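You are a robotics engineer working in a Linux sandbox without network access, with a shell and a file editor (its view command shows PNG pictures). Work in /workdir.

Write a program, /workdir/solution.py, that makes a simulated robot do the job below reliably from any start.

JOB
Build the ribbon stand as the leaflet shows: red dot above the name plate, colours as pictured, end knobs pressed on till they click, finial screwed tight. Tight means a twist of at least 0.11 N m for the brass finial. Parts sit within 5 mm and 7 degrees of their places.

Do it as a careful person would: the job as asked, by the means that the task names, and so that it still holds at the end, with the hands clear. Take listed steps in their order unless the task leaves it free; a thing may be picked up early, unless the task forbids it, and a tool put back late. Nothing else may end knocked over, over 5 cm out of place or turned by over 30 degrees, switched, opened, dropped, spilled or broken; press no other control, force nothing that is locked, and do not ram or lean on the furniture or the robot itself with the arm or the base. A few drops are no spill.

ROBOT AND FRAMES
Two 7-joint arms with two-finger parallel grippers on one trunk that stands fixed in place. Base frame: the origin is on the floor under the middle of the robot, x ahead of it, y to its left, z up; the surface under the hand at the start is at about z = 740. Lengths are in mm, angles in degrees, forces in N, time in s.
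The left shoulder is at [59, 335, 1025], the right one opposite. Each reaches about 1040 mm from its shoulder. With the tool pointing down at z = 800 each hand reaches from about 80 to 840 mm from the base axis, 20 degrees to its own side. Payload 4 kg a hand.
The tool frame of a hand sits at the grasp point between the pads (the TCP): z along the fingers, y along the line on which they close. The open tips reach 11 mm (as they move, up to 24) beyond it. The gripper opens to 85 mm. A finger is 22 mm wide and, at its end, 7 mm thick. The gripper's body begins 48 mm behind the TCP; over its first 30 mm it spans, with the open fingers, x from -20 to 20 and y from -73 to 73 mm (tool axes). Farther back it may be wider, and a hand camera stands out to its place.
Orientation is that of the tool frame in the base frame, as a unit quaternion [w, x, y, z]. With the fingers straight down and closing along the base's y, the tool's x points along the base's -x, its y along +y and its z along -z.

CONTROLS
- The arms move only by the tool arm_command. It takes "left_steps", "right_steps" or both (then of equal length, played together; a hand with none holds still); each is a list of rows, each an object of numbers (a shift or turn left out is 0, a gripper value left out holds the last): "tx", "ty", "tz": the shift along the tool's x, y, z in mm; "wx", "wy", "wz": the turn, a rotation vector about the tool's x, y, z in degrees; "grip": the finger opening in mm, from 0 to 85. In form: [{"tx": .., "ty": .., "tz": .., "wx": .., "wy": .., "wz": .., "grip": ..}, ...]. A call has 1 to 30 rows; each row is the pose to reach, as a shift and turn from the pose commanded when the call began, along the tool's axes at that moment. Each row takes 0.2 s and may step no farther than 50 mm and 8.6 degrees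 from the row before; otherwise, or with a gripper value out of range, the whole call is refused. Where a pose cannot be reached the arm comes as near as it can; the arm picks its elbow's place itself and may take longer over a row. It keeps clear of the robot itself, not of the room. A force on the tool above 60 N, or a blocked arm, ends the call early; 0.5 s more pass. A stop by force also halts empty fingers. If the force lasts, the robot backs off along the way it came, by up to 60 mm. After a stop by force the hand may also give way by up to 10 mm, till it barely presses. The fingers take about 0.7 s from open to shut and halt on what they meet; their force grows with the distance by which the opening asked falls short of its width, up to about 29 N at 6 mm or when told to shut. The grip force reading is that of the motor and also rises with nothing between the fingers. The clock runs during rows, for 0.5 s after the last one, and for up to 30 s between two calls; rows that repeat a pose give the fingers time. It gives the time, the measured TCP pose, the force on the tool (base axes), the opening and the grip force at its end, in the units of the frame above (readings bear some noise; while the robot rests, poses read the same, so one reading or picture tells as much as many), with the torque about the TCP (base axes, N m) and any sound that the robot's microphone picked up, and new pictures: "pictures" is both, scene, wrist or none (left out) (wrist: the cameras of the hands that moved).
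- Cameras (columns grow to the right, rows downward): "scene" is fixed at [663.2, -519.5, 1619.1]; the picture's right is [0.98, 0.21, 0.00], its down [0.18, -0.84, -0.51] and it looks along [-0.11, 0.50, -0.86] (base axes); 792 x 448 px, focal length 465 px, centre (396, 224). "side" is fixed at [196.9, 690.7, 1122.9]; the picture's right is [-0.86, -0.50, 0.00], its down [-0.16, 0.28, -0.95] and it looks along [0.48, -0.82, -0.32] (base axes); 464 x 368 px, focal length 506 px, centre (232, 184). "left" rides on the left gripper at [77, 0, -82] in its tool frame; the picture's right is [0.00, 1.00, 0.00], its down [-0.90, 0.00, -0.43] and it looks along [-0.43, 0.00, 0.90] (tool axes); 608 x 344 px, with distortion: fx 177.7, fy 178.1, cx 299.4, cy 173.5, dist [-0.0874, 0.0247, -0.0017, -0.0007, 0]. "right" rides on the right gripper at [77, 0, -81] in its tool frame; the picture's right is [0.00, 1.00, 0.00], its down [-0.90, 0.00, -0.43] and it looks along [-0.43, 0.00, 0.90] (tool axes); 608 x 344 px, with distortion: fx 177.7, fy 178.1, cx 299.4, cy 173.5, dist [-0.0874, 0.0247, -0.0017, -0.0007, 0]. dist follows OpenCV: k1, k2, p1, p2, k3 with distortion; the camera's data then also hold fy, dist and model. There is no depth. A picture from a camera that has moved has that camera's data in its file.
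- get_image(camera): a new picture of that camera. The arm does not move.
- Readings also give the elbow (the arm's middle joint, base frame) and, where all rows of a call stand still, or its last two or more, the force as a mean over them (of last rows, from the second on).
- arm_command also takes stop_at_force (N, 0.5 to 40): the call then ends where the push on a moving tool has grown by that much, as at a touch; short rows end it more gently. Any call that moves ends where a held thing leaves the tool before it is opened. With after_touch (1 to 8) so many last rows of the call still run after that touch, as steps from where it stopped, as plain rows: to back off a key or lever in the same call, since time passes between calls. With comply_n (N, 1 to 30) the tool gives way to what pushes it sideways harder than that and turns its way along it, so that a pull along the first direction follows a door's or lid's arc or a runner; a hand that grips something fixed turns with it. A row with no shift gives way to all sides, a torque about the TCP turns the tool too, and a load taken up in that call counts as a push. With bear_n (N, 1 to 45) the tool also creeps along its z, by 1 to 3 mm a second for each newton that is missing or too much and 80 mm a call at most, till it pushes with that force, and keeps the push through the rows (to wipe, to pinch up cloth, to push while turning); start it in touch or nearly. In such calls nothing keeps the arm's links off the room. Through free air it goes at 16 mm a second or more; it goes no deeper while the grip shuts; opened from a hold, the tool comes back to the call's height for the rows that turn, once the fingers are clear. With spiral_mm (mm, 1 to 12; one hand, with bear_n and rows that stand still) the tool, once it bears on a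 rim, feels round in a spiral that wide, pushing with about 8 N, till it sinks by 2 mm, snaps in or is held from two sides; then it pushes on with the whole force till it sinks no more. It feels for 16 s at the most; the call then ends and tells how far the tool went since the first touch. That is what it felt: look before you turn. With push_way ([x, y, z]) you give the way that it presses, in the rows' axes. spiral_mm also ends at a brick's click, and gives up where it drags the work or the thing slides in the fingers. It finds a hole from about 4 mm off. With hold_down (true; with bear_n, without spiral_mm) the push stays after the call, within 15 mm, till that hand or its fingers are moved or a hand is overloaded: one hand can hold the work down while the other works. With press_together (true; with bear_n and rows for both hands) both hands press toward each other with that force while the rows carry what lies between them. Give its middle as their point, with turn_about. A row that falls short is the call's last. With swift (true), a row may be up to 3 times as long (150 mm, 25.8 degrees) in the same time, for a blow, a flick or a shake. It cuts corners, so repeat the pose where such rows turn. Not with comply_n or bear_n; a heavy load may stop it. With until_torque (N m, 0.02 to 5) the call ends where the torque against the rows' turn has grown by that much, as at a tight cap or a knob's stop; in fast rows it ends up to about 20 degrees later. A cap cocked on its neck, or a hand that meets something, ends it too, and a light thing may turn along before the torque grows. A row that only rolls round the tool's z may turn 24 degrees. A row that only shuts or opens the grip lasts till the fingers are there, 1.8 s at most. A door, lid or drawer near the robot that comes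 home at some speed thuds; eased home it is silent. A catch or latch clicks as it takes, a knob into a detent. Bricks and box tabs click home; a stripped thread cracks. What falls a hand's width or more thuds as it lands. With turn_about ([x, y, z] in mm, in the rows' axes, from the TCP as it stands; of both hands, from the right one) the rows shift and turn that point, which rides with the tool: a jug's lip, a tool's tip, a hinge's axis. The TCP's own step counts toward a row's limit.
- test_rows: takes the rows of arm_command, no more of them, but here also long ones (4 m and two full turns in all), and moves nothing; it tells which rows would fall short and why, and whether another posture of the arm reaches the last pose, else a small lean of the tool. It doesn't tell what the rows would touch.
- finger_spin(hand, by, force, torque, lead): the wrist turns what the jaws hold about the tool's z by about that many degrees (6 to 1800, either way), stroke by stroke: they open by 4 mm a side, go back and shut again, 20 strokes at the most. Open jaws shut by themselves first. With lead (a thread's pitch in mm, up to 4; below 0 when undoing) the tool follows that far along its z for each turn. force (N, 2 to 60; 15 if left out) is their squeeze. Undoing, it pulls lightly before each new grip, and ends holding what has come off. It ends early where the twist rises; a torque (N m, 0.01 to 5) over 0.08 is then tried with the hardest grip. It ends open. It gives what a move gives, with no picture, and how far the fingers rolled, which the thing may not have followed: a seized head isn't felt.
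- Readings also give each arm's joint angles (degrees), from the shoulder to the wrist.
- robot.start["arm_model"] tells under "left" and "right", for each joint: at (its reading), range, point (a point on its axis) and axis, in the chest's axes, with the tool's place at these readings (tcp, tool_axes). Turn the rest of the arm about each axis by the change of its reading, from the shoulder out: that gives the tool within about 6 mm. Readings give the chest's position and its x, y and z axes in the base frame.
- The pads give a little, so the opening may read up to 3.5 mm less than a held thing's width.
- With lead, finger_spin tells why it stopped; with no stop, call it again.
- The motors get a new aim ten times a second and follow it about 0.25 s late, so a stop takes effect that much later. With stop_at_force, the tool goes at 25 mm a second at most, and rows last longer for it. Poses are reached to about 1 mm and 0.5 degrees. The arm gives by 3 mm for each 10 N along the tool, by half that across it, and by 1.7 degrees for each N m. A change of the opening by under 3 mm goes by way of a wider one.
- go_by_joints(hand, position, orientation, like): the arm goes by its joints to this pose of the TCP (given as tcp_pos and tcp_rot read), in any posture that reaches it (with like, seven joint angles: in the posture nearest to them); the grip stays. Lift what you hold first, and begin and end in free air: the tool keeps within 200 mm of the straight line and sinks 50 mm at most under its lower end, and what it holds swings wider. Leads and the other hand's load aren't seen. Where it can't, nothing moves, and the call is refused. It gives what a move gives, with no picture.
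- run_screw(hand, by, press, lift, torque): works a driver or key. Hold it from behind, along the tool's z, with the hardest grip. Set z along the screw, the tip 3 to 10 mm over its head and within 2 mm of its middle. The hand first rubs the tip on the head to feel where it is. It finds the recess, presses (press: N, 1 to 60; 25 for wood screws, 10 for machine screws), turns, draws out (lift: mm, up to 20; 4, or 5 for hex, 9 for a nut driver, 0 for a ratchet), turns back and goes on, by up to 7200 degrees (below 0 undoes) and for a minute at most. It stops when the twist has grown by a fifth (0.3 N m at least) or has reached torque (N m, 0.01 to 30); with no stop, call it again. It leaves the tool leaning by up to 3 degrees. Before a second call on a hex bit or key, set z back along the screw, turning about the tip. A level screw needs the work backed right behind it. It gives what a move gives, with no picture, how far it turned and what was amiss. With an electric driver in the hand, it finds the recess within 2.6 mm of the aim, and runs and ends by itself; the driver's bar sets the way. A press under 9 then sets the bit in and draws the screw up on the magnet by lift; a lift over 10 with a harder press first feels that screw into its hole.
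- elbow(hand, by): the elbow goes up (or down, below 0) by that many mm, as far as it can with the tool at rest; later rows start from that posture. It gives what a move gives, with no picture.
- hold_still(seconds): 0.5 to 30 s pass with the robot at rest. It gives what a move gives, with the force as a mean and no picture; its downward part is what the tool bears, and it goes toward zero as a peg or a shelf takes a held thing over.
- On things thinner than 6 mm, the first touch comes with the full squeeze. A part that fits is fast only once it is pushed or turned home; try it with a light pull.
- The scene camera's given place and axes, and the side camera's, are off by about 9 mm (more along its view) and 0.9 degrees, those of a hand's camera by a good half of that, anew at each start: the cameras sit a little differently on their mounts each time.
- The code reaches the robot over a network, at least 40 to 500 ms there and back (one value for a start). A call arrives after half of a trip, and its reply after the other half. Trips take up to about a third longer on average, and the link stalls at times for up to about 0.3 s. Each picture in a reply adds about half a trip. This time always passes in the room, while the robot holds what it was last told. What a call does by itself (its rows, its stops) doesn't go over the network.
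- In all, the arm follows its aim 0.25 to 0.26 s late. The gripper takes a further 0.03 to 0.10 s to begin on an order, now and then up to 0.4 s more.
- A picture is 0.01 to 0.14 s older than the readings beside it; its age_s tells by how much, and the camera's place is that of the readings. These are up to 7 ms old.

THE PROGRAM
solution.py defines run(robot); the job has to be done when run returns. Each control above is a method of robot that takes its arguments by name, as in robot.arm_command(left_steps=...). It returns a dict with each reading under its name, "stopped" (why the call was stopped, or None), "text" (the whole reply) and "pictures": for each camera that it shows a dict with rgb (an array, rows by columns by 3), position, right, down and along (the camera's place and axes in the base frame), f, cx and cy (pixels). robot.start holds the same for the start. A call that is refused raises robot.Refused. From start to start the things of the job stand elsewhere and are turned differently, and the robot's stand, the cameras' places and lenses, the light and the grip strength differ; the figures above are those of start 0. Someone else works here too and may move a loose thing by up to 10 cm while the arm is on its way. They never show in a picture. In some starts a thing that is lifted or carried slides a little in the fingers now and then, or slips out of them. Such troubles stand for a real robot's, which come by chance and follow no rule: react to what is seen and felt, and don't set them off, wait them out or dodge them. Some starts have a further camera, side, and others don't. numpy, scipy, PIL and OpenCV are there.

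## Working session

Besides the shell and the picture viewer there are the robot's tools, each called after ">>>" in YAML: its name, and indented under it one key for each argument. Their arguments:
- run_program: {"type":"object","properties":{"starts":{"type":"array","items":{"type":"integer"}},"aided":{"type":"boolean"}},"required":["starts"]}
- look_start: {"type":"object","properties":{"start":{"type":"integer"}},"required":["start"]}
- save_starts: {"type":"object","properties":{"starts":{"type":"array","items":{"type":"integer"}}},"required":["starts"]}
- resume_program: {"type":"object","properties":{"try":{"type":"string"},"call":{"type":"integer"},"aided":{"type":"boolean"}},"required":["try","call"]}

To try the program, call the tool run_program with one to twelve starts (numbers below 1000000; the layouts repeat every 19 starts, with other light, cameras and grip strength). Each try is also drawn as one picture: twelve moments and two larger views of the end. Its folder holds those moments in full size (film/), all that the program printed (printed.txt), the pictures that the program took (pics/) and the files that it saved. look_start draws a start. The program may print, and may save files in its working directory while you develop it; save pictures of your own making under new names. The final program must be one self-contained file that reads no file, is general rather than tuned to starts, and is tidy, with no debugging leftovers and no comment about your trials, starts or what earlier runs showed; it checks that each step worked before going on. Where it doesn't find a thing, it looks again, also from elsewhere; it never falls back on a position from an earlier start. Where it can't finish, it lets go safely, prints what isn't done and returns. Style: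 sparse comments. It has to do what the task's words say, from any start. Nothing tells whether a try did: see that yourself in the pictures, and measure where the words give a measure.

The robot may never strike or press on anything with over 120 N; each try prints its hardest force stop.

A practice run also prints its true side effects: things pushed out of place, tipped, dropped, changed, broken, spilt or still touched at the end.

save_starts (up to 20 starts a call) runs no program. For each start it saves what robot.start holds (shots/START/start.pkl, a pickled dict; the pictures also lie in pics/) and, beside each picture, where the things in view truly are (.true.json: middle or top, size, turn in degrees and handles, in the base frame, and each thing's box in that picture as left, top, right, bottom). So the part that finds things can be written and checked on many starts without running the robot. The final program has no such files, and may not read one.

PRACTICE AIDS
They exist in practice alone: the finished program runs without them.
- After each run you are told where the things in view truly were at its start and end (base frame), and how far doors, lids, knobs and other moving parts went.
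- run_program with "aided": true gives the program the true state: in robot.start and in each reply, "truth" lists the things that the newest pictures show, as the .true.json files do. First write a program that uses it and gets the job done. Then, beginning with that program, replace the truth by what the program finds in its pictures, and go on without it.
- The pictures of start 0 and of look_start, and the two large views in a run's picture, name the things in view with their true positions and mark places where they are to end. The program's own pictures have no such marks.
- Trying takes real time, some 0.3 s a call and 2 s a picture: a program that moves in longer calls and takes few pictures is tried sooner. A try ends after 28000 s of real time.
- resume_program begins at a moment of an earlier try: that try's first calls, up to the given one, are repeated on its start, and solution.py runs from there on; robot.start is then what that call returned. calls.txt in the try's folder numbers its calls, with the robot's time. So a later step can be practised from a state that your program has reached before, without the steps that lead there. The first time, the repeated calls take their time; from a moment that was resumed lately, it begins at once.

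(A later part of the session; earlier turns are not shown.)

```bash
cd /workdir && cp solution.py exp/solution031.py && sed -n 520,940p solution.py
```

```text
    total = np.zeros(starts[-1])
    for reach in reaches:
        slopes, misses, trusts = [], [], []
        for view, (k, (things, free)) in itertools.product(views, enumerate(bodies)):
            points, pixels, normals = map(np.vstack, zip(*[view.edges(t, others) for t in things]))
            if len(points) < 4:
                continue
            miss, strength = view.steps(pixels, normals, reach)
            pull = np.stack([((view.project(points + 0.1 * v) - pixels) * normals).sum(1) / 0.1
                             for v in (X, Y, Z)], 1)
            slope = np.zeros((len(points), len(total)))
            slope[:, starts[k]:starts[k + 1]] = np.hstack([pull, np.cross(points - things[0].middle, pull)]) @ free
            if view.mount in mounts:
                at, camera = starts[len(bodies) + mounts.index(view.mount)], view.pose
                twist = np.cross(points - camera.p, pull)
                slope[:, at:at + 6] = -np.hstack([pull @ camera.R, twist @ camera.R]) @ slack
            slopes.append(slope)
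            misses.append(miss)
            trusts.append(np.clip((strength - 0.3) / 1.7, 0, 1))
        if not slopes:
            return
        slope, miss, trust = np.vstack(slopes), np.concatenate(misses), np.concatenate(trusts)
        step = np.zeros(len(total))
        for spread in reach * vec(1, 0.6, 0.4, 0.3, 0.25, 0.25):
            weighed = slope.T * (trust / (1 + ((miss - slope @ step) / spread) ** 2))
            step = np.linalg.solve(weighed @ slope + np.eye(len(total)), weighed @ miss - total)
        total += step
        for k, (things, free) in enumerate(bodies):
            motion, about = free @ step[starts[k]:starts[k + 1]], things[0].middle
            for thing in things:
                thing.pose = thing.pose.turned(turn(np.degrees(motion[3:])), about).shifted(motion[:3])
        for mount, at in zip(mounts, starts[len(bodies):]):
            motion = slack @ step[at:at + 6]
            mount.pose = mount.pose @ Pose(motion[:3], turn(np.degrees(motion[3:])))


def resting(thing):
    """The freedoms of a thing that stands or lies somewhere."""
    if abs(thing.pose.axis[2]) > 0.99:
        return freedoms((X, Y), () if thing.shape.round else (Z,))
    tilts = [unit(cross(Z, thing.pose.axis))] + ([] if thing.shape.round else [thing.pose.axis])
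    return np.hstack([freedoms((X, Y), (Z,)), freedoms((Z,), tilts, 1.0, 3)])


def likeliest(options, views, others, reaches):
    for option in options:
        fit([([option], resting(option))], views, others, reaches)
    return max(options, key=lambda option: merit(option, views, others))


def ground(points, others):
    """The height above the table of whatever low thing is at these places."""
    heights = np.arange(0, 50, 2.0)
    probes = (points * (1, 1, 0))[..., None, :] + (TABLE + heights)[:, None] * Z
    return np.max([heights * (other.distance(probes) < 0.5) for other in others] + [0 * probes[..., 0]], (0, -1))


def propped(thing, others):
    """A lying thing as it would rest on what is under it."""
    marks = np.linspace(-0.5, 0.5, 12) * thing.shape.length
    heights = ground(thing.middle + marks[:, None] * thing.pose.axis, others)
    lines = [np.polyfit(marks[[i, j]], heights[[i, j]], 1) for i in range(6) for j in range(6, 12)]
    slope, height = max(lines, key=lambda line: line[1])
    tilt = turn(np.degrees(np.arctan(slope)) * cross(thing.pose.axis, Z))
    return thing.at(thing.pose.turned(tilt, thing.middle).shifted(height * Z))


def settle(seed, rests, views, others):
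    """Of the ways in which a thing can lie at the seed's place, the one that the views bear out best."""
    def placed(pose):
        return seed.at(pose.shifted(across(seed.middle - seed.at(pose).middle, Z)))

    shape = seed.shape
    fallen = shape in (ARM, POST) and not seed.upright
    if shape in (SPOOL, KNOB, FINIAL):
        poses = [Pose(R=turn(yaw * Z)) @ rest for rest in rests
                 for yaw in ([0] if abs(rest.axis[2]) > 0.9 else range(0, 180, 30))]
    elif seed.upright:
        poses = [rests[0] @ Pose(R=seed.pose.R @ turn(yaw * Z))
                 for yaw in {POST: (0, 45, 90, 135), FOOT: (0, 180)}.get(shape, [0])]
    else:
        poses = [Pose(R=turn((heading(seed.pose.axis) - heading(rest.axis)) * Z)) @ rest for rest in rests
                 if rest.axis[2] < 0.9]
    level = list(map(placed, poses))
    options = [thing.at(thing.pose.shifted(ground(seed.middle, others) * Z)) for thing in level]
    if fallen:
        options += [propped(thing, others) for thing in level]
        options += [thing.at(thing.pose.shifted(ground(thing.balls[:, :3], others).max() * Z)) for thing in level]
    if len(rests) > 1 and any(other.distance(seed.middle) < shape.bulk for other in others):
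        if fallen and shape is POST:
            options += [thing.at(thing.pose.shifted(4 * Z) @ Pose(R=turn(roll * Z)))
                        for thing in options for roll in (-25, 25)]
        options += [placed(Pose(R=turn(yaw * Z)) @ lean) for lean in shape.leans for yaw in range(0, 360, 45)]
    best = likeliest(options, best_views(seed, views, others, 5), others,
                     (5, 3, 2, 1.5) if shape.bulk < 30 else (8, 5, 3, 2, 1.5))
    lowest = min(rest.axis[2] for rest in rests) - 0.5
    poses = [best.pose] + [pose for pose in (best.pose @ twin for twin in shape.twins) if pose.axis[2] > lowest]
    twins = [best.at(pose @ Pose(along * Z)) for pose in poses for along in ((0, -10, 10) if fallen else [0])]
    return likeliest(twins, best_views(best, views, others, 8), others, (4, 3, 2, 1.5))


def best_views(thing, views, others, count):
    def worth(view):
        points = thing.pose.out(thing.shape.edges[::9, :3])
        return view.shows(points, [o for o in others if o is not thing]).mean() / norm(thing.middle - view.pose.p)
    return sorted(views, key=worth, reverse=True)[:count]


class Search:
    """Looks for things by laying the views over each other at several heights above a floor."""
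    CELL, HEIGHTS = 4.0, (5, 13, 27, 90, 170)

    def __init__(self, views, screens=(), low=(160, -860), high=(1140, 860), floor=0.0):
        self.views, self.screens, self.floor, self.layers = views, list(screens), floor, {}
        self.xs, self.ys = (np.arange(low[k], high[k], self.CELL) for k in (0, 1))
        self.cells = grid(self.xs, self.ys, [TABLE]).reshape(len(self.xs), -1, 3)
        self.region = np.full(self.cells.shape[:2], True)

    def lay(self, view, height):
        cells = grid(self.xs[::3], self.ys[::3], [TABLE + self.floor + height])
        coarse = np.c_[view.project(cells), view.shows(cells, self.screens)].reshape(len(self.xs[::3]), -1, 3)
        fine = cv2.warpAffine(np.float32(coarse), 3.0 * np.eye(2, 3), (len(self.ys), len(self.xs)))
        return fine[..., :2].copy(), np.float32(fine[..., 2] > 0.999)

    def picture(self, view, tints):
        return view.likeness(tints)

    def layer(self, height, tints):
        if height not in self.layers:
            self.layers[height] = [self.lay(view, height) for view in self.views]
        total, weight = 0, 0.5
        for view, (pixels, shown) in zip(self.views, self.layers[height]):
            total = total + shown * cv2.remap(self.picture(view, tints), pixels, None, cv2.INTER_LINEAR)
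            weight = weight + shown
        return total / weight

    def table(self):
        patches, count = ndimage.label(ndimage.binary_opening(self.layer(0, ["table"]) > 0.35, iterations=2))
        if not count:
            raise Trouble("the table is not to be seen")
        top = patches == 1 + np.bincount(patches.ravel())[1:].argmax()
        return Table(*cv2.minAreaRect(np.float32(self.cells[top][:, :2])))

    def response(self, thing, layers):
        """How well each cell, taken as the thing's place, has its tint inside and another around."""
        span = self.CELL * np.arange(-np.ceil((thing.shape.bulk + 16) / self.CELL), 1)
        span = np.r_[span, -span[-2::-1]]
        cuts = {h: (thing.distance(grid(span, span, [TABLE + h])) < 0).reshape(len(span), -1) for h in layers}
        away = self.CELL * ndimage.distance_transform_edt(~np.any(list(cuts.values()), 0))
        around = (away > 6) & (away < 18)
        total = sum(cv2.filter2D(layers[h], -1, np.float32(cut - around * cut.sum() / around.sum()))
                    for h, cut in cuts.items() if cut.any())
        return total / np.sum(list(cuts.values()))

    def seeds(self, shape, rests, allowed, count):
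        """The likeliest poses of a shape, each with how well its tint matches."""
        yaws = range(-140, -39, 4) if shape is LEAFLET else range(0, 180, 12)
        poses = [Pose(R=turn(yaw * Z)) @ rest for rest in rests
                 for yaw in ([0] if shape.round and abs(rest.axis[2]) > 0.9 else yaws)]
        if shape is LEAFLET:
            layers = {5: (self.layer(5, ["paper"]) - self.layer(5, ["table"])) / 2}
        else:
            layers = {h: self.layer(h, shape.tints) for h in self.HEIGHTS if h < max(shape.length, 28)}
        responses = np.array([self.response(Thing(shape, pose), layers) for pose in poses])
        best = responses.max(0)
        peaks = np.argwhere((best == ndimage.maximum_filter(best, 7)) & (best > 0.08) & allowed)
        peaks = sorted(map(tuple, peaks), key=lambda cell: -best[cell])[:count]
        return [(best[i, j], Thing(shape, poses[responses[:, i, j].argmax()].shifted(self.cells[i, j] * (1, 1, 0))))
                for i, j in peaks]


class Hunt(Search):
    """Looks on the table, or on top of the foot or the holder, also for whatever is unlike it."""

    def __init__(self, views, screens, table, base=None):
        if base:
            slab = base.shape.solids[0]
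            super().__init__(views, screens, base.pose.p - 200, base.pose.p + 200, 2 * slab.half[2])
            self.region = slab.distance(base.pose.into(self.cells + 5 * Z)) < 0
        else:
            super().__init__(views, screens, *table.bounds)
            self.region = table.inside(self.cells) > 0
        self.spots, self.unlike = self.cells[self.region][::7] + (self.floor + 1) * Z, {}

    def picture(self, view, tints):
        if view not in self.unlike:
            spots = self.spots[view.shows(self.spots, self.screens)]
            usual = np.median(sample(view.tint, view.project(spots)), 0) if len(spots) else np.zeros(3)
            self.unlike[view] = 1 - view.nearness(usual, (0.09, 0.1, 0.6))
        return self.unlike[view] * (0.12 + 0.88 * view.likeness(tints))


class Table:
    def __init__(self, middle, size, yaw):
        if abs(wrap(yaw, 180)) > 45:
            size = size[::-1]
        self.pose, self.half = Pose((*middle, TABLE), turn(wrap(yaw, 90) * Z)), vec(*size) / 2

    @property
    def bounds(self):
        reach = np.abs(self.pose.R[:2, :2]) @ self.half + 30
        return self.pose.p[:2] - reach, self.pose.p[:2] + reach

    def inside(self, points):
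        """How far within the table's edge the points are."""
        return (self.half - np.abs(self.pose.into(points)[..., :2])).min(-1)

    def room(self, points):
        """How far the points are from what stands behind and beside the table."""
        local = self.pose.into(points)
        return np.minimum(self.half[0] - local[..., 0], self.half[1] - np.abs(local[..., 1]))

    def spots(self, step, margin):
        xs, ys = (np.arange(margin - half, half - margin, step) for half in self.half)
        return self.pose.out(grid(xs, ys, [0]))


class Scene:
    """Where everything is."""
    KIT = ((LEAFLET, 1), (HOLDER, 1), (POST, 1), (FOOT, 1), (SPOOL, 4), (KNOB, 4), (FINIAL, 1))

    def __init__(self):
        self.table, self.things, self.missing = Table((520, 0), (280, 1040), 0), [], []

    def all(self, shape):
        return [thing for thing in self.things if thing.shape is shape]

    def one(self, shape):
        return self.all(shape)[0]

    def besides(self, *things):
        return [thing for thing in self.things if thing not in things]

    def loose(self):
        return [thing for thing in self.things if thing.host is None]

    def neighbours(self, thing):
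        """The small loose parts close to a thing, the nearest first."""
        gaps = {other: thing.distance(other.balls[:, :3]).min() for other in self.loose() if other.shape.round}
        return [other for other in sorted(gaps, key=gaps.get) if other is not thing and gaps[other] < 25]

    def riders(self, thing):
        """A thing and all that it carries."""
        return [thing] + [rider for other in self.things if other.host is thing for rider in self.riders(other)]

    def lose(self, thing):
        for rider in self.riders(thing):
            rider.host = None
            self.things.remove(rider)
            self.missing.append(rider)

    def confirm(self, thing, free, views, reaches=(5, 3, 2, 1.5)):
        """Refits a thing with its riders; if they are not there, leaves them and says so."""
        things = self.riders(thing)
        before = [rider.pose for rider in things]
        fit([(things, free)], views, self.things, reaches)
        hits, count = np.sum([evidence(rider, views, self.things) for rider in things], 0)
        if hits > 0.33 * max(count, 20):
            return True
        for rider, pose in zip(things, before):
            rider.pose = pose
        return False

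    def gone(self, thing, views):
        """Whether the views show a thing's place well, and no such thing there."""
        trial, others = thing.at(thing.pose), self.besides(thing)
        fit([([trial], freedoms((X, Y, Z), (), 2))], views, others, (3, 2, 1.5))
        hits, count = evidence(trial, views, others)
        return count > 50 and hits < 0.2 * count

    def balance(self, view):
        spots = self.table.spots(20, 20)
        view.balance(spots[view.shows(spots, self.things)])

    @staticmethod
    def arms_in(holder):
        return [Thing(ARM, holder.pose @ hole, host=holder) for hole in HOLES]

    def sightings(self, search, shape, rests, others, count):
        """Things of a shape that may be there besides the others, each with how well its tint matches."""
        allowed = search.region & (self.table.inside(search.cells) > (80 if shape is LEAFLET else 0))
        for other in others:
            near = norm(search.cells - other.middle) < other.shape.bulk + 40
            allowed[near] &= other.distance(search.cells[near] + (search.floor + 5) * Z) > 3
        return [(tint, settle(seed, rests, search.views, others))
                for tint, seed in search.seeds(shape, rests, allowed, count)]

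    @staticmethod
    def surest(sightings, views, others, least):
        rated = [(agreement(thing, best_views(thing, views, others, 5), others), tint, thing)
                 for tint, thing in sightings]
        found = []
        for edges, tint, thing in sorted(rated, key=lambda rating: -rating[0] * rating[1]):
            if edges > least and not thing.cuts(found + others):
                found.append(thing)
        return found

    def hunt(self, shape, views, others):
        """Where a stray thing may be, however it lies, the surest first."""
        bases = [other for other in others if other.shape in (FOOT, HOLDER) and shape.slim]
        sightings = []
        for base in [None] + bases:
            search = Hunt(views, others, self.table, base)
            sightings += self.sightings(search, shape, shape.rests, others, 3 if base else 6)
        if shape is ARM:
            sightings += [(0.3, arm) for arm in self.arms_in(self.one(HOLDER))]
        # A faint match counts only once the table has been seen from all sides.
        sightings = [(tint, thing) for tint, thing in sightings if tint > 0.22 or len(views) > 6]
        return self.surest(sightings, views, others, 0.25 if shape.round else 0.38)

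    def take_stock(self, views):
        """Finds the whole kit, and from it how the hands' cameras sit."""
        mounts = list({view.mount: None for view in views})
        search = Search(views)
        on_table = search.table().inside(search.cells) > 10
        marks = [thing for shape, count in ((KNOB, 4), (SPOOL, 3), (HOLDER, 1), (FOOT, 1))
                 for _, thing in search.seeds(shape, shape.rests[:1], on_table, count)]
        fit([([thing], resting(thing)) for thing in marks], views, (), (7, 5, 3, 2), mounts)
        search = Search(views)
        self.table, self.things = search.table(), []
        for shape, count in self.KIT:
            sightings = self.sightings(search, shape, shape.rests[:1], self.things, 2 * count + 1)
            found = self.surest(sightings, views, self.things, 0.38)[:count]
            if len(found) < count:
                raise Trouble(f"a {shape.name} is not to be seen")
            self.things += found
            if shape in (LEAFLET, POST):
                search = Search(views, self.things, *self.table.bounds)
            if shape is HOLDER:
                self.things += self.arms_in(found[0])
        marks = [thing for thing in self.things if thing.shape in (SPOOL, KNOB, HOLDER, POST)]
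        fit([([thing], resting(thing)) for thing in marks], views, self.things, (2, 1.5, 1.5), mounts)
        for thing in self.besides(*marks):
            fit([([thing], resting(thing))], views, self.things, (2, 1.5))
        self.name_colours(views)

    def ribbon(self, spool, views):
        """How much a spool's ribbon looks like each of the leaflet's colours."""
        points = spool.pose.out(np.vstack([ring((0, 0, z), 25.8)[:, :3] for z in (8, 15, 22)]))
        total = np.full(len(PEGS), 1e-3)
        for view in views:
            pixels = view.project(points[view.shows(points, self.things)])
            total += [np.sum(sample(view.likeness([colour]), pixels) ** 2) for colour, _, _ in PEGS]
        return total / total.sum()

    def name_colours(self, views):
        looks = {spool: self.ribbon(spool, views if spool in self.things else [])
                 for spool in self.things + self.missing if spool.shape is SPOOL}
        order = max(itertools.permutations(looks), key=lambda spools: sum(looks[s][k] for k, s in enumerate(spools)))
        for spool, (colour, _, _) in zip(order, PEGS):
            spool.colour = colour

    def clearance(self, balls, ignoring=()):
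        """Each ball's distance from the things, the walls and the robot's shoulders."""
        points, radii = balls[:, :3], balls[:, 3]
        gaps = np.minimum(norm(np.maximum(np.abs(points) - SHOULDER_JOINT, (0, -np.inf, 0))) - 80 - radii, 60)
        if self.things:
            gaps = np.minimum(gaps, self.table.room(points) - radii)
        for thing in self.besides(*ignoring):
            near = norm(points - thing.middle) < thing.shape.bulk + radii + gaps
            if near.any():
                gaps[near] = np.minimum(gaps[near], thing.distance(points[near]) - radii[near])
        return gaps


# ---------------------------------------------------------------- the arms

SHOULDER_JOINT, UPPER_ARM, FOREARM, WRIST = vec(60, 330, 1025), 420.8, 314.3, vec(0, 0, -309.4)
JOINT_MIDDLE, JOINT_SPAN = vec(0, 52, 0, 77, 0, 62, 0), vec(160, 48, 160, 62, 160, 49, 162)
ELBOW_OUT, ELBOW_SLACK, ELBOW_DRIFT = 12.0, 60.0, 9.0
HEAVY_REACH = 560.0
CAMERA = vec(77, 0, -82)
PARK = (390, 470, 1110, 90, 0)
STRIDE = vec(1, 1, 1, 4, 5, 2)


def about_z_y(first, second):
    return turn(first * Z) @ turn(second * Y)


def bearing(v):
    return heading(v), np.degrees(np.arctan2(np.hypot(v[0], v[1]), v[2]))


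def paced(poses, mm, degrees, eased=True):
    """Poses along a path, at most so far apart."""
    spans = [max(1e-6, *np.divide(a.apart(b), (mm, degrees))) for a, b in zip(poses, poses[1:])]
    marks = np.cumsum([0] + spans)
    counts = np.arange(1, np.ceil(marks[-1]) + (3 if eased else 1))
    speeds = np.minimum(np.minimum(counts, counts[::-1]), 3 if eased else 1)
    places = np.interp(np.cumsum(speeds) / speeds.sum() * marks[-1], marks, np.arange(len(poses)))
    legs = np.minimum(places.astype(int), len(spans) - 1)
    return [poses[k].toward(poses[k + 1], place - k) for k, place in zip(legs, places)]


class Hand:
    def __init__(self, robot, readings, name):
        self.robot, self.readings, self.name = robot, readings, name
        self.side = 1 if name == "left" else -1
        self.mirror = np.diag([1.0, self.side, 1.0])
        self.mount, self.other = Mount(), None
        self.aim, self.load, self.hold, self.width = self.pose, None, None, 0.0
        self.asked, self.slid, self.sounds = 85.0, 0.0, ""

    @property
    def pose(self):
        w, x, y, z = self.readings[f"{self.name}_tcp_rot"]
        return Pose(self.readings[f"{self.name}_tcp_pos"], Rotation.from_quat([x, y, z, w]).as_matrix())

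    @property
    def opening(self):
        return min(float(self.readings[f"{self.name}_grip_width"]), 85.0)

    @property
    def force(self):
        return vec(*self.readings[f"{self.name}_contact_force"])

    @property
    def wound_up(self):
        """Whether the shoulder has swung through the upright, which leaves its joints little range."""
        return self.readings[f"{self.name}_joint angles"][1] < 0
```

```bash
cd /workdir && sed -n 940,1330p solution.py
```

```text
        return self.readings[f"{self.name}_joint angles"][1] < 0

    @property
    def flipped(self):
        """Whether the wrist has bent through the straight, with the same effect."""
        return self.readings[f"{self.name}_joint angles"][5] < -10

    def station(self, x, y, z, yaw, tilt):
        return Pose((x, self.side * y, z), leaning(self.side * yaw, tilt))

    def elbow(self, wrist):
        """Where the elbow is kept for a place of the wrist: high and a little outward."""
        reach = self.mirror @ wrist - SHOULDER_JOINT
        length, way = norm(reach), unit(reach)
        along = min((UPPER_ARM ** 2 - FOREARM ** 2 + length ** 2) / (2 * length), UPPER_ARM)
        up = unit(across(Z, way))
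        aside = np.sqrt(UPPER_ARM ** 2 - along ** 2) * (cos(ELBOW_OUT) * up + sin(ELBOW_OUT) * cross(up, way))
        return self.mirror @ (SHOULDER_JOINT + along * way + aside)

    def forearm(self, wrist):
        """The first four joint angles and the forearm's axes, as of a left arm."""
        elbow = self.elbow(wrist)
        q1, q2 = bearing(self.mirror @ elbow - SHOULDER_JOINT)
        axes = about_z_y(q1, q2)
        q3, q4 = bearing(self.mirror @ (wrist - elbow) @ axes)
        return (-q1, q2, q3, q4), axes @ about_z_y(q3, q4)

    def joints(self, pose):
        angles, axes = self.forearm(pose.out(WRIST))
        rest = axes.T @ self.mirror @ pose.R @ self.mirror
        return vec(*angles, *bearing(rest[:, 2]), -heading(rest[2]))

    def stance(self, pose):
        """The wrist's place and its three joint angles."""
        return np.r_[pose.out(WRIST), self.joints(pose)[4:]]

    def pose_of(self, stance):
        R = self.forearm(stance[:3])[1] @ about_z_y(*stance[3:5]) @ turn((stance[5] + 180) * Z)
        return Pose(stance[:3], self.mirror @ R @ self.mirror) @ Pose(-WRIST)

    def strain(self, pose):
        """0 with all joints in the middle of their ranges, 1 with one of them near its end."""
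        return np.max(np.abs(self.joints(pose) - JOINT_MIDDLE) / JOINT_SPAN)

    def lever(self, pose):
        """How far out from the shoulder the weight of the hand and a heavy load hangs."""
        return norm((self.mirror @ pose.out(0.6 * WRIST) - SHOULDER_JOINT)[:2])

    def balls(self, pose=None, opening=None):
        pose = pose or self.pose
        local = hand_balls(round(opening or self.opening))
        forearm = np.linspace(pose.out(WRIST), self.elbow(pose.out(WRIST)), 5)[1:]
        return np.vstack([np.c_[pose.out(local[:, :3]), local[:, 3]], np.c_[forearm, np.full(4, 55.0)]])

    def call(self, control, **arguments):
        try:
            reply = getattr(self.robot, control)(**arguments)
        except self.robot.Refused as refusal:
            raise Trouble(f"the {self.name} arm cannot do that: {refusal}") from None
        self.readings.update(reply)
        self.sounds += " ".join(row for row in reply["text"].splitlines() if "heard" in row)
        return reply

    def act(self, aim, control, **arguments):
        """Makes a move that should end at the aim; tells why it stopped, if it did."""
        stopped = self.call(control, **arguments)["stopped"]
        astray = stopped or max(aim.apart(self.pose)) > 2
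        self.aim = self.pose if astray else aim.toward(self.pose, 0.5)
        self.check_load()
        return stopped

    def check_load(self):
        if self.load:
            self.load.pose = self.pose @ self.hold
            if self.opening < max(0.4 * self.width, self.asked + 1.2):
                load, self.load = self.load, None
                raise Dropped(load, "slipped out of the fingers")

    def tool_for(self, goal, like):
        """The tool pose nearest to like that brings the held part to the goal."""
        if not self.load.shape.round:
            return goal @ self.hold.inverse()
        R = swing(like.R @ self.hold.axis, goal.axis) @ like.R
        return Pose(goal.p - R @ self.hold.p, R)

    def follow(self, poses, **options):
        for first in range(0, len(poses), 30):
            batch = poses[first:first + 30]
            steps = [self.aim.inverse() @ pose for pose in batch]
            rows = [dict(zip(("tx", "ty", "tz", "wx", "wy", "wz"), map(float, [*step.p, *turn_of(step.R)])))
                    for step in steps]
            stopped = self.act(batch[-1], "arm_command", **{f"{self.name}_steps": rows}, **options)
            if stopped:
                return stopped
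        return None

    def move(self, *poses, mm=40):
        stopped = self.follow(paced([self.aim, *poses], mm, 7))
        if stopped or max(self.pose.apart(poses[-1])) > 10:
            raise Trouble(f"the {self.name} hand did not get through ({stopped or 'out of reach'})")

    def shift(self, by, mm=15):
        self.move(self.aim.shifted(by), mm=mm)

    def feel(self, pose, force, mm, **options):
        """Goes on slowly till it meets with that force; tells whether it did."""
        mm = max(mm, norm(pose.p - self.aim.p) / 29)
        return bool(self.follow(paced([self.aim, pose], mm, 2, False), stop_at_force=force, **options))

    def slide(self, by, force):
        """Feels its way straight on, giving way to the sides."""
        return self.feel(self.aim.shifted(by), force, 1.5, comply_n=1)

    def wiggle(self, way):
        """Circles while it bears lightly along the way, then gives way to what pushes from the side."""
        aside = 2.3 * swing(Z, way)[:, 0]
        poses = [self.aim.shifted(turn(phase * way) @ aside) for phase in range(0, 1080, 45)]
        self.follow(poses + 4 * [self.aim], bear_n=3, push_way=(way @ self.aim.R).tolist())
        self.shift(np.clip(0.35 * across(self.force, way), -2, 2) - way)

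    def grip(self, opening):
        self.asked = opening
        self.act(self.aim, "arm_command", **{f"{self.name}_steps": [{"grip": float(opening)}, {}]})

    def let_go(self, opening):
        self.load = None
        self.grip(min(opening, 85))

    def spin(self, by, **options):
        return self.act(self.aim, "finger_spin", hand=self.name, by=by, force=20, lead=1 if by > 0 else -1, **options)

    def go_by_joints(self, pose):
        x, y, z, w = map(float, Rotation.from_matrix(pose.R).as_quat())
        self.act(pose, "go_by_joints", hand=self.name, position=pose.p.tolist(), orientation=[w, x, y, z],
                 like=self.joints(pose).tolist())

    def raise_elbow(self):
        off = self.elbow(self.pose.out(WRIST)) - self.readings[f"{self.name}_elbow"]
        if norm(off) > ELBOW_SLACK and off[2] > 10:
            self.act(self.aim, "elbow", hand=self.name, by=min(float(off[2]), 400.0))

    def look(self):
        picture = self.call("get_image", camera=self.name)["pictures"][self.name]
        body = Thing(Shape("wrist", [Cone(-370, -70, 48), Box((30, 97), (-45, 45), (-168, -80))], radius=380),
                     self.other.pose)
        blinds = [gripper(hand.pose, hand.opening) for hand in (self, self.other)] + [body]
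        return View(picture, self.mount, blinds, self.pose)


# ---------------------------------------------------------------- planning

class Grip:
    """A tool pose on a part, which may be turned about the part's axis to any of the sides."""

    def __init__(self, width, tool, sides=None, slack=24):
        self.width, self.tool, self.sides, self.opening = width, tool, sides, min(width + slack, 85)

    def tools(self, pose):
        return [pose @ Pose(R=turn(side * Z)) @ self.tool for side in self.sides or range(0, 360, 15)]


def astride(width, low, tilt, depth=10.4, sides=None):
    """The pads on either side of the axis, tilted from it, with their tips no lower on the part than low."""
    height = low + 11 * abs(sin(tilt)) + depth * cos(tilt)
    return Grip(width, Pose(height * Z, leaning(0, tilt)) @ Pose((depth - tip_reach(width)) * Z), sides)


def pinches(width, heights, depths, sides=None, endwise=False):
    """Close-fitting grips from all around, across the axis or on the two ends."""
    turns = [turn(90 * X), turn(-90 * X)] if endwise else [leaning(0, tilt) for tilt in range(0, 360, 18)]
    return [Grip(width, Pose(height * Z, R) @ Pose((aside, 0, depth - tip_reach(width))), sides, 9)
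            for height in heights for depth in depths for R in turns for aside in ((0, 9, -9) if endwise else [0])]


HOVER = 65.0
FLAT = (-45, -60, -75, -90, 75, 60)
GRIPS = {
    FOOT: [astride(width, 15.5, tilt, sides=sides) for tilt in (0, 20, -20, 40, -40)
           for width, sides in ((43, (0, 180)), (55, (90, 270)))],
    POST: [astride(width, 160 - abs(tilt) / 2, tilt, 10.4 if abs(tilt) < 45 else 5, sides)
           for tilt in (0, 20, -20, 35, -35, -50, -65, 65) for width, sides in ((28, (0, 180)), (40, (90, 270)))],
    FINIAL: [astride(29, 7, tilt) for tilt in (0, 15, 30, -30, 45)] + [astride(29, 9, tilt, 6) for tilt in FLAT],
    ARM: [astride(15, 36, tilt) for tilt in (30, 40, 20, 50, -30, 60, -45, -60)]
    + [astride(15, 39, tilt, (5.8 - 11 * cos(tilt)) / abs(sin(tilt))) for tilt in FLAT],
    SPOOL: [astride(56, 3, tilt) for tilt in (30, 40, 20, 50, -30, 0, -15, *FLAT)],
    KNOB: [astride(28, 2, tilt) for tilt in (30, 40, 20, 50, -30, 0, -15)] + [astride(28, 1, tilt, 6) for tilt in FLAT]
    + [astride(28, 7, tilt, 5) for tilt in (-135, -150, 180)],
}
PINCHES = {
    POST: pinches(28, (100, 60, 145), [6], (0, 180)) + pinches(40, (100, 60, 145), [6], (90, 270)),
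    FINIAL: pinches(29, [20], [5]),
    ARM: pinches(15, (40, 55, 70), (4.5, 0)) + pinches(12, (6, 17), (4.5, 0))
    + pinches(82, [41], (4.5, 2), endwise=True),
    SPOOL: pinches(56, [15], (9, 3)) + pinches(30, [15], (3, -12), endwise=True),
    KNOB: pinches(28, [9], (5, 0)) + pinches(21, [10.5], (7, -1), endwise=True),
}


class Move:
    """One hand's way to take a part from where it is, first along out, to a goal."""

    def __init__(self, hand, grip, part, start, pick, put=None, goal=None, out=Z):
        self.hand, self.grip, self.part, self.start = hand, grip, part, start
        self.pick, self.put, self.goal, self.out = pick, put, goal, out


def squared(hold, shape):
    """The pose in the tool frame into which the pads push a part."""
    if shape.round:
        R = swing(hold.axis, across(hold.axis, Y))
    else:
        side = hold.R[:, np.abs(hold.R[1]).argmax()]
        R = swing(side * np.sign(side[1]), Y)
    hold = hold.turned(R, np.zeros(3))
    return hold.shifted(-hold.p[1] * Y)


class Planner:
    def __init__(self, scene, hands):
        self.scene, self.hands, self.dice = scene, hands, np.random.default_rng(0)

    def cost(self, hand, poses, opening, ignoring=()):
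        """Low where a hand takes these poses with ease and with room to spare, infinite where it cannot."""
        strain = 0
        for pose in poses:
            strain = max(strain, hand.strain(pose))
            if strain > 1:
                return np.inf
        balls = np.vstack([hand.balls(pose, opening) for pose in poses])
        if (balls[:, 2] - balls[:, 3]).min() < TABLE + 1:
            return np.inf
        bay = np.minimum(balls[:, :3] - hand.other.station(*PARK).p - 80 * Z, (np.inf, np.inf, 0))
        gap = min(self.scene.clearance(balls, ignoring).min(), (norm(bay) - balls[:, 3]).min() - 115)
        return np.inf if gap < 1.5 else strain ** 4 + 3 * max(1 - gap / 25, 0) ** 2

    def visit_costs(self, hand, grip, part, pose, way, hosts=()):
        """The cost of each tool pose of a grip, reached against the way out."""
        costs = []
        for tool in grip.tools(pose):
            cost = self.cost(hand, [tool.shifted(d * way) for d in (0, 25, HOVER)], grip.opening, (part, *hosts))
            if way[2] < 0.5:
                cost += 2 + 4 * tool.axis[2]
            if part.shape is FOOT:
                cost += max(hand.lever(tool) - HEAVY_REACH, 0) / 6
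            costs.append(cost)
        return np.array(costs)

    def handy(self, part, pose):
        """Whether a hand could take a part from there with one of the grips that the job needs."""
        return any(self.visit_costs(hand, grip, part, pose, Z).min() < np.inf
                   for grip in GRIPS[part.shape] for hand in self.hands)

    def carry(self, part, start, goal, way=Z, hosts=()):
        """The best move of a part from a start to a goal that is left along the way, or None."""
        starts = [start]
        if part.shape is SPOOL and abs(start.axis[2]) < 0.9 and start is not goal:
            starts.append(start.turned(turn(180 * start.R[:, 0]), part.at(start).middle))
        best, least = None, np.inf
        for rank, grip in enumerate(GRIPS[part.shape]):
            for hand, pose in itertools.product([hand for hand in self.hands if hand.side * way[1] > -0.5], starts):
                puts = self.visit_costs(hand, grip, part, goal, way, hosts)
                if puts.min() == np.inf:
                    continue
                picks = puts if start is goal else self.visit_costs(hand, grip, part, pose, Z)
                i, j = [(picks + puts).argmin()] * 2 if grip.sides else (picks.argmin(), puts.argmin())
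                if picks[i] + puts[j] + 0.5 * rank < least:
                    least = picks[i] + puts[j] + 0.5 * rank
                    best = Move(hand, grip, part, pose, grip.tools(pose)[i], grip.tools(goal)[j], goal)
            if least < 3.5 + 0.7 * rank:
                break
        return best

    def extraction(self, part):
        """A move that only gets a part out of a tight place, or None."""
        best, least = None, np.inf
        snug = min(self.scene.clearance(part.balls, [part]).min(), 0) - 0.5
        holds = [(grip, tool) for grip in PINCHES[part.shape] for tool in grip.tools(part.pose)
                 if tool.axis[2] < -0.3 and abs(tool.R[2, 1]) < 0.55 and self.bites(part, tool, grip.width)]
        for (grip, tool), hand in itertools.product(holds, self.hands):
            awkward = norm(across(part.middle - tool.p, tool.axis)) / 60 + 2 * abs(tool.R[2, 1]) + tool.axis[2] \
                + (grip.width - grip.opening) / 2
            if awkward + self.cost(hand, [tool], grip.opening, [part]) >= least:
                continue
            for out in (Z, unit(Z - tool.axis), -tool.axis, unit(across(-tool.axis, Z) + 0.25 * Z)):
                shifts = [d * out for d in (0, 8, 20, 40, HOVER)]
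                cost = awkward + self.cost(hand, [tool.shifted(shift) for shift in shifts], grip.opening, [part])
                swept = np.vstack([part.at(part.pose.shifted(shift)).balls for shift in shifts])
                if cost < least and self.scene.clearance(swept, [part]).min() > snug:
                    best, least = Move(hand, grip, part, part.pose, tool, out=out), cost
        return best

    @staticmethod
    def bites(part, tool, width):
        """Whether the pads would meet the part well within their rims."""
        gaps = [part.distance(tool.out(grid(np.linspace(-half, half, 12), [width / 2], tip_reach(width) - backs))).min()
                for half, backs in ((7, np.arange(4, 22, 1.5)), (12, np.arange(-1, 38, 1.5)))]
        return np.abs(gaps).max() < 0.1

    def put_tool(self, hand, goal):
        """The best tool pose in which to set the held part down at a goal, or None."""
        tools = [goal @ Pose(R=turn(roll * Z)) @ hand.hold.inverse()
                 for roll in (range(0, 360, 15) if hand.load.shape.round else [0])]
        costs = [self.cost(hand, [tool.shifted(2 * Z), tool.shifted(HOVER * Z)], min(hand.width + 24, 85), [hand.load])
                 for tool in tools]
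        return tools[np.argmin(costs)] if min(costs) < np.inf else None

    def free_spots(self, part, near):
        """Places on the table with room for a part, well apart, the handiest first."""
        spots = self.scene.table.spots(20, 70)
        radius = np.clip(45, part.shape.radius, part.shape.bulk)
        gaps = self.scene.clearance(np.c_[spots + 8 * Z, np.full(len(spots), radius)], [part])
        rating = norm(spots[:, :2] - near[:2]) - 3 * gaps
        chosen = []
        for k in np.argsort(rating):
            if gaps[k] > 20 and all(norm(spots[k] - spot) > 55 for spot in chosen):
                chosen.append(spots[k])
                if len(chosen) == 6:
                    break
        return [spot * (1, 1, 0) for spot in chosen]

    def stopovers(self, part, near):
        """Poses in which to set a part down: upright for choice, else lying."""
        spots, shape, poses = self.free_spots(part, near), part.shape, []
        for rest in shape.rests:
            if abs(rest.axis[2]) > 0.9:
                poses += [Pose(spot, turn(yaw * Z)) @ rest for spot in spots
                          for yaw in ([0] if shape.round else range(0, 360, 90))]
            else:
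                poses += [Pose(spot, turn(yaw * Z)) @ rest @ Pose(R=turn(roll * Z)) for spot in spots[:3]
                          for yaw in (115, -115, 180, 50, -50) for roll in ([0] if shape.round else (0, 180))]
        return [pose for pose in poses if self.scene.clearance(part.at(pose).balls, [part]).min() > 10
                and self.scene.table.inside(part.at(pose).balls[:, :3]).min() > 20]

    def relay(self, part, goal, hosts):
        """A move to a place on the table from which the part can go to its goal, or at least nearer to it."""
        fallback = None
        for pose in self.stopovers(part, vec(450, 0, 0) + 100 * goal.axis):
            move = self.carry(part, part.pose, pose)
            if move and self.carry(part, pose, goal, goal.axis, hosts):
                return move
            fallback = fallback or move
        return fallback

    def site(self):
        """Where the foot should stand so that each hand has one side of the post before it."""
        foot = self.scene.one(FOOT)
        yaw, steps = np.copysign(90, heading(foot.pose.R[:, 0])), np.arange(-120, 121, 20)
        options = [(-60, foot.pose)] + [(0, Pose(foot.pose.p + shift, turn((yaw + more) * Z)))
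                                        for shift in grid(steps, steps, [0]) for more in (0, -12, 12)]
        rated = []
        for rating, pose in options:
            balls, skew = foot.at(pose).balls, abs(wrap(heading(pose.R[:, 0]) - 90, 180))
            gap = self.scene.clearance(balls, [foot]).min()
            covers = any(foot.at(pose).distance(other.pose.p + Z) < 0 for other in self.scene.besides(foot))
            if gap > 10 and skew < 16 and not covers and self.scene.table.inside(balls[:, :3]).min() > 30:
                off = norm(np.maximum(np.abs(pose.p[:2] - (540, 20)) - 50, 0))
                rated.append((rating + 0.3 * norm(pose.p - foot.pose.p) + off + 2 * skew - 2 * min(gap, 40), pose))
        return [pose for _, pose in sorted(rated, key=lambda option: option[0])[:8]]

    def vantage(self, hand, target, ways, busy=None):
        """A pose from which a hand's camera sees the target from one of these offsets, or None."""
        busy = hand.other.balls() if busy is None else busy
        best, least = None, np.inf
        for rank, way in enumerate(ways):
            for sight in ((-0.2, 0, 1), (-0.25, 0.65, 0.9), (-0.25, -0.65, 0.9)):
                facing = swing(unit(vec(*sight)), -unit(way))
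                for roll in range(0, 360, 20):
                    R = turn(roll * unit(way)) @ facing
                    pose = Pose(target + way - R @ CAMERA, R)
                    cost = self.cost(hand, [pose], 85) + 1 + R[2, 2] + 0.2 * rank if R[2, 2] < -0.4 else np.inf
                    uncrossed = hand.side * (pose.out(WRIST) - hand.other.pose.out(WRIST))[1] > 0
                    if cost < least and uncrossed and self.gaps(hand, pose, busy, 85).min() > 28:
                        best, least = pose, cost
            if least < 0.7 + 0.3 * rank:
                break
        return best

    def gaps(self, hand, pose, busy, opening=None):
        """The room round each ball of a hand and its load."""
        balls = hand.balls(pose, opening)
        if hand.load:
            balls = np.vstack([balls, hand.load.at(pose @ hand.hold).balls])
        apart = np.minimum((norm(balls[:, None, :3] - busy[:, :3]) - busy[:, 3]).min(1) - 15, balls[:, 2] - TABLE)
        return np.minimum(self.scene.clearance(balls, [hand.load]), apart - balls[:, 3])

    def route(self, hand, goal, room):
        """A short path to the goal that keeps so far from everything and well above the table, or None."""
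        busy = hand.other.balls()
        ends = [(pose, self.gaps(hand, pose, busy) - 3) for pose in (hand.aim, goal)]

        def clear(stance):
```

View /workdir/runs/032_start193/film.png

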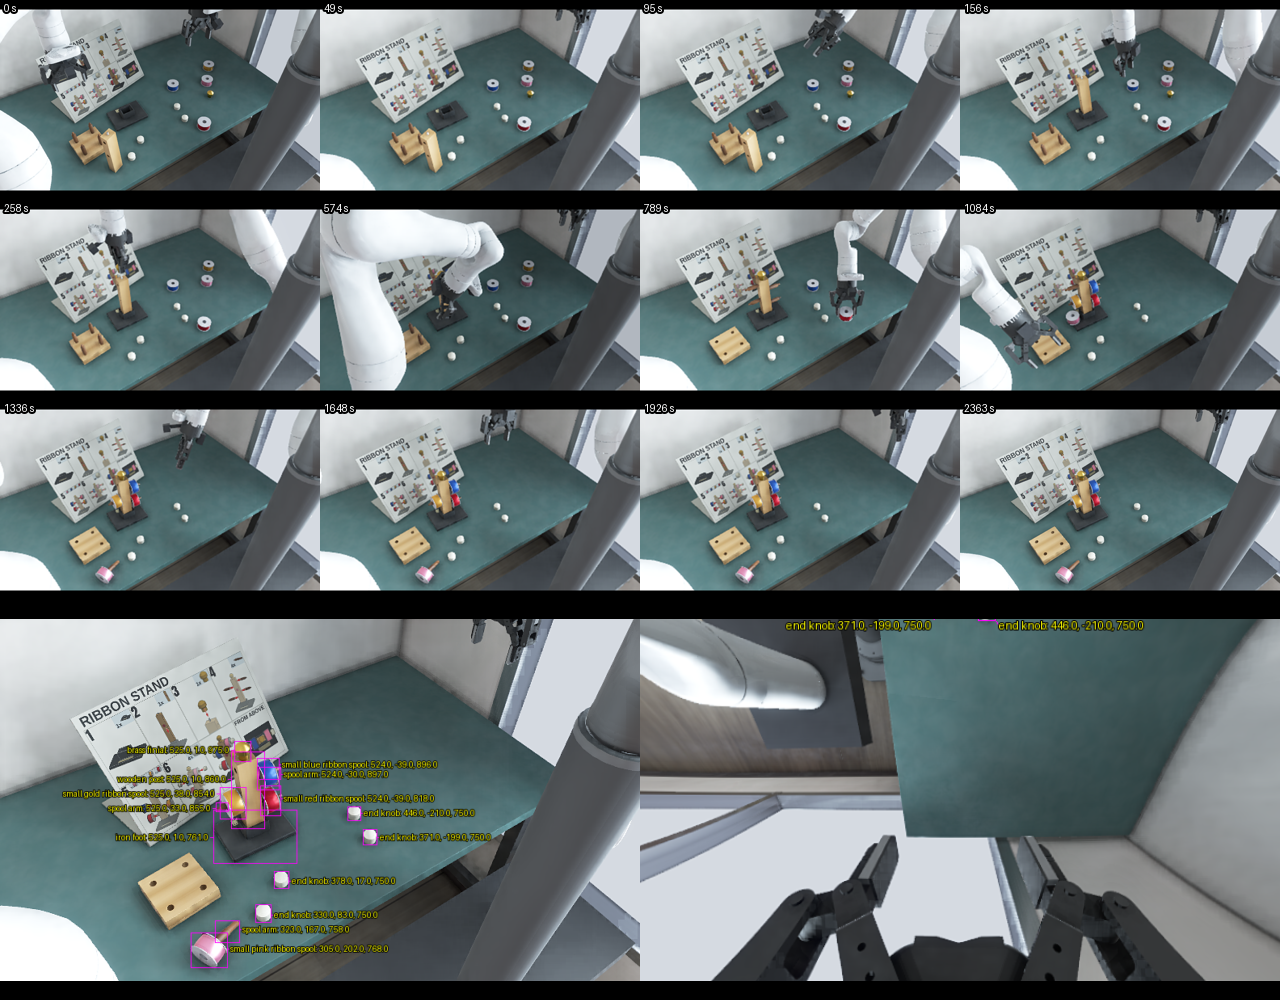

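```bash
cd /workdir; cat runs/032_start193/printed.txt; ls runs/032_start193/pics | grep png | tr '\n' ' ' | cut -c1-4000; echo; cat raw.py | head -40
```

```text
At the finial: the finial slipped out of the fingers.
At the pink spool: the pink spool did not stay on.
At the pink spool: the arm for the pink spool is not seen in its place.
At the arm for the pink spool: the arm did not stay on.
At the arm for the pink spool: the arm cannot be brought by either hand.
At the arm for the pink spool: the arm cannot be brought by either hand.
At the arm for the pink spool: no such part is to be seen.
At the arm for the pink spool: no such part is to be seen.
At the arm for the pink spool: no such part is to be seen.
At the arm for the pink spool: no such part is to be seen.
Not done: arm for the pink spool, pink spool, knob for the red spool, knob for the gold spool, knob for the blue spool, knob for the pink spool.
000_left.png 000_right.png 000_scene.png 000_side.png 008_left.png 013_left.png 016_left.png 023_left.png 028_left.png 034_right.png 039_right.png 042_right.png 049_right.png 054_right.png 061_right.png 074_right.png 075_left.png 086_right.png 087_left.png 097_right.png 108_left.png 113_left.png 120_right.png 123_right.png 127_right.png 132_right.png 134_right.png 137_right.png 149_right.png 150_left.png 157_right.png 158_left.png 174_right.png 176_right.png 183_left.png 195_left.png 196_right.png 202_left.png 203_right.png 221_left.png 223_left.png 232_right.png 245_right.png 246_left.png 252_right.png 253_left.png 261_left.png 275_left.png 276_right.png 282_left.png 283_right.png 292_right.png 307_right.png 308_left.png 315_right.png 316_left.png 324_right.png 337_right.png 338_left.png 344_right.png 345_left.png 353_right.png 361_right.png 368_right.png 375_left.png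 390_left.png 391_right.png 397_left.png 398_right.png 407_right.png 420_right.png 421_left.png 427_right.png 428_left.png 435_left.png 450_left.png 451_right.png 455_left.png 456_right.png 464_left.png 466_left.png 469_left.png 473_left.png 478_right.png 481_right.png 487_left.png 490_left.png 493_left.png 500_left.png 512_left.png 513_right.png 526_left.png 527_right.png 533_left.png 539_left.png 544_left.png 548_left.png 552_right.png 555_right.png 559_left.png 561_left.png 563_left.png 565_left.png 567_left.png 571_left.png 576_right.png 580_right.png 585_left.png 589_left.png 591_left.png 595_left.png 601_left.png 606_left.png 610_left.png 614_left.png 618_right.png 622_right.png 627_left.png 634_left.png 639_left.png 642_left.png 646_left.png 651_right.png 655_right.png 660_left.png 667_left.png 669_left.png 677_right.png 679_right.png 686_right.png 690_left.png 694_left.png 697_left.png 701_right.png 705_right.png 708_right.png 713_right.png 715_right.png 721_right.png 726_right.png 729_right.png 736_left.png 740_left.png 745_right.png 749_right.png 754_right.png 756_right.png 762_right.png 766_left.png 769_left.png 773_left.png 777_right.png 780_right.png 783_right.png 788_right.png 791_right.png 797_right.png 801_right.png 806_right.png 813_left.png 817_left.png 821_right.png 825_right.png 830_left.png 836_left.png 838_left.png 842_left.png 845_left.png 848_left.png 853_right.png 856_right.png 860_right.png 866_left.png 873_left.png 877_left.png 880_left.png 884_left.png 889_right.png 893_right.png 898_left.png 903_left.png 905_left.png 913_right.png 915_right.png 921_right.png 925_left.png 928_left.png 931_left.png 935_right.png 939_right.png 942_right.png 946_right.png 948_right.png 954_right.png 960_right.png 964_right.png 970_left.png 973_left.png 975_left.png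 

from dev import *
import json
class Raw:
    def __init__(s,run):
        s.d='/workdir/runs/%s/pics/'%run; s.m={'left':Mount(),'right':Mount()}; s.S=Scene()
        s.names=[f.split('/')[-1][:-4] for f in sorted(glob.glob(s.d+'*.png')) if '/000_' not in f]
        s.S.take_stock([s.view(n) for n in s.names[:10]])
    def view(s,n,opening=85):
        if isinstance(n,int): n=[k for k in s.names if int(k.split('_')[0])==n][0]
        p=json.load(open(s.d+n+'.json')); p['rgb']=cv2.imread(s.d+n+'.png')[:,:,::-1]
        cam=Pose(p['position'],np.array([p['right'],p['down'],p['along']]).T)
        tool=cam@Pose((77,0,-82),np.array([[0,1,0],[-.903,0,-.43],[-.43,0,.903]]).T).inverse()
        v=View(p,s.m[n.split('_')[1]],[gripper(tool,opening)]); s.S.balance(v); v.raw=p['rgb']; v.tool=tool; return v
```

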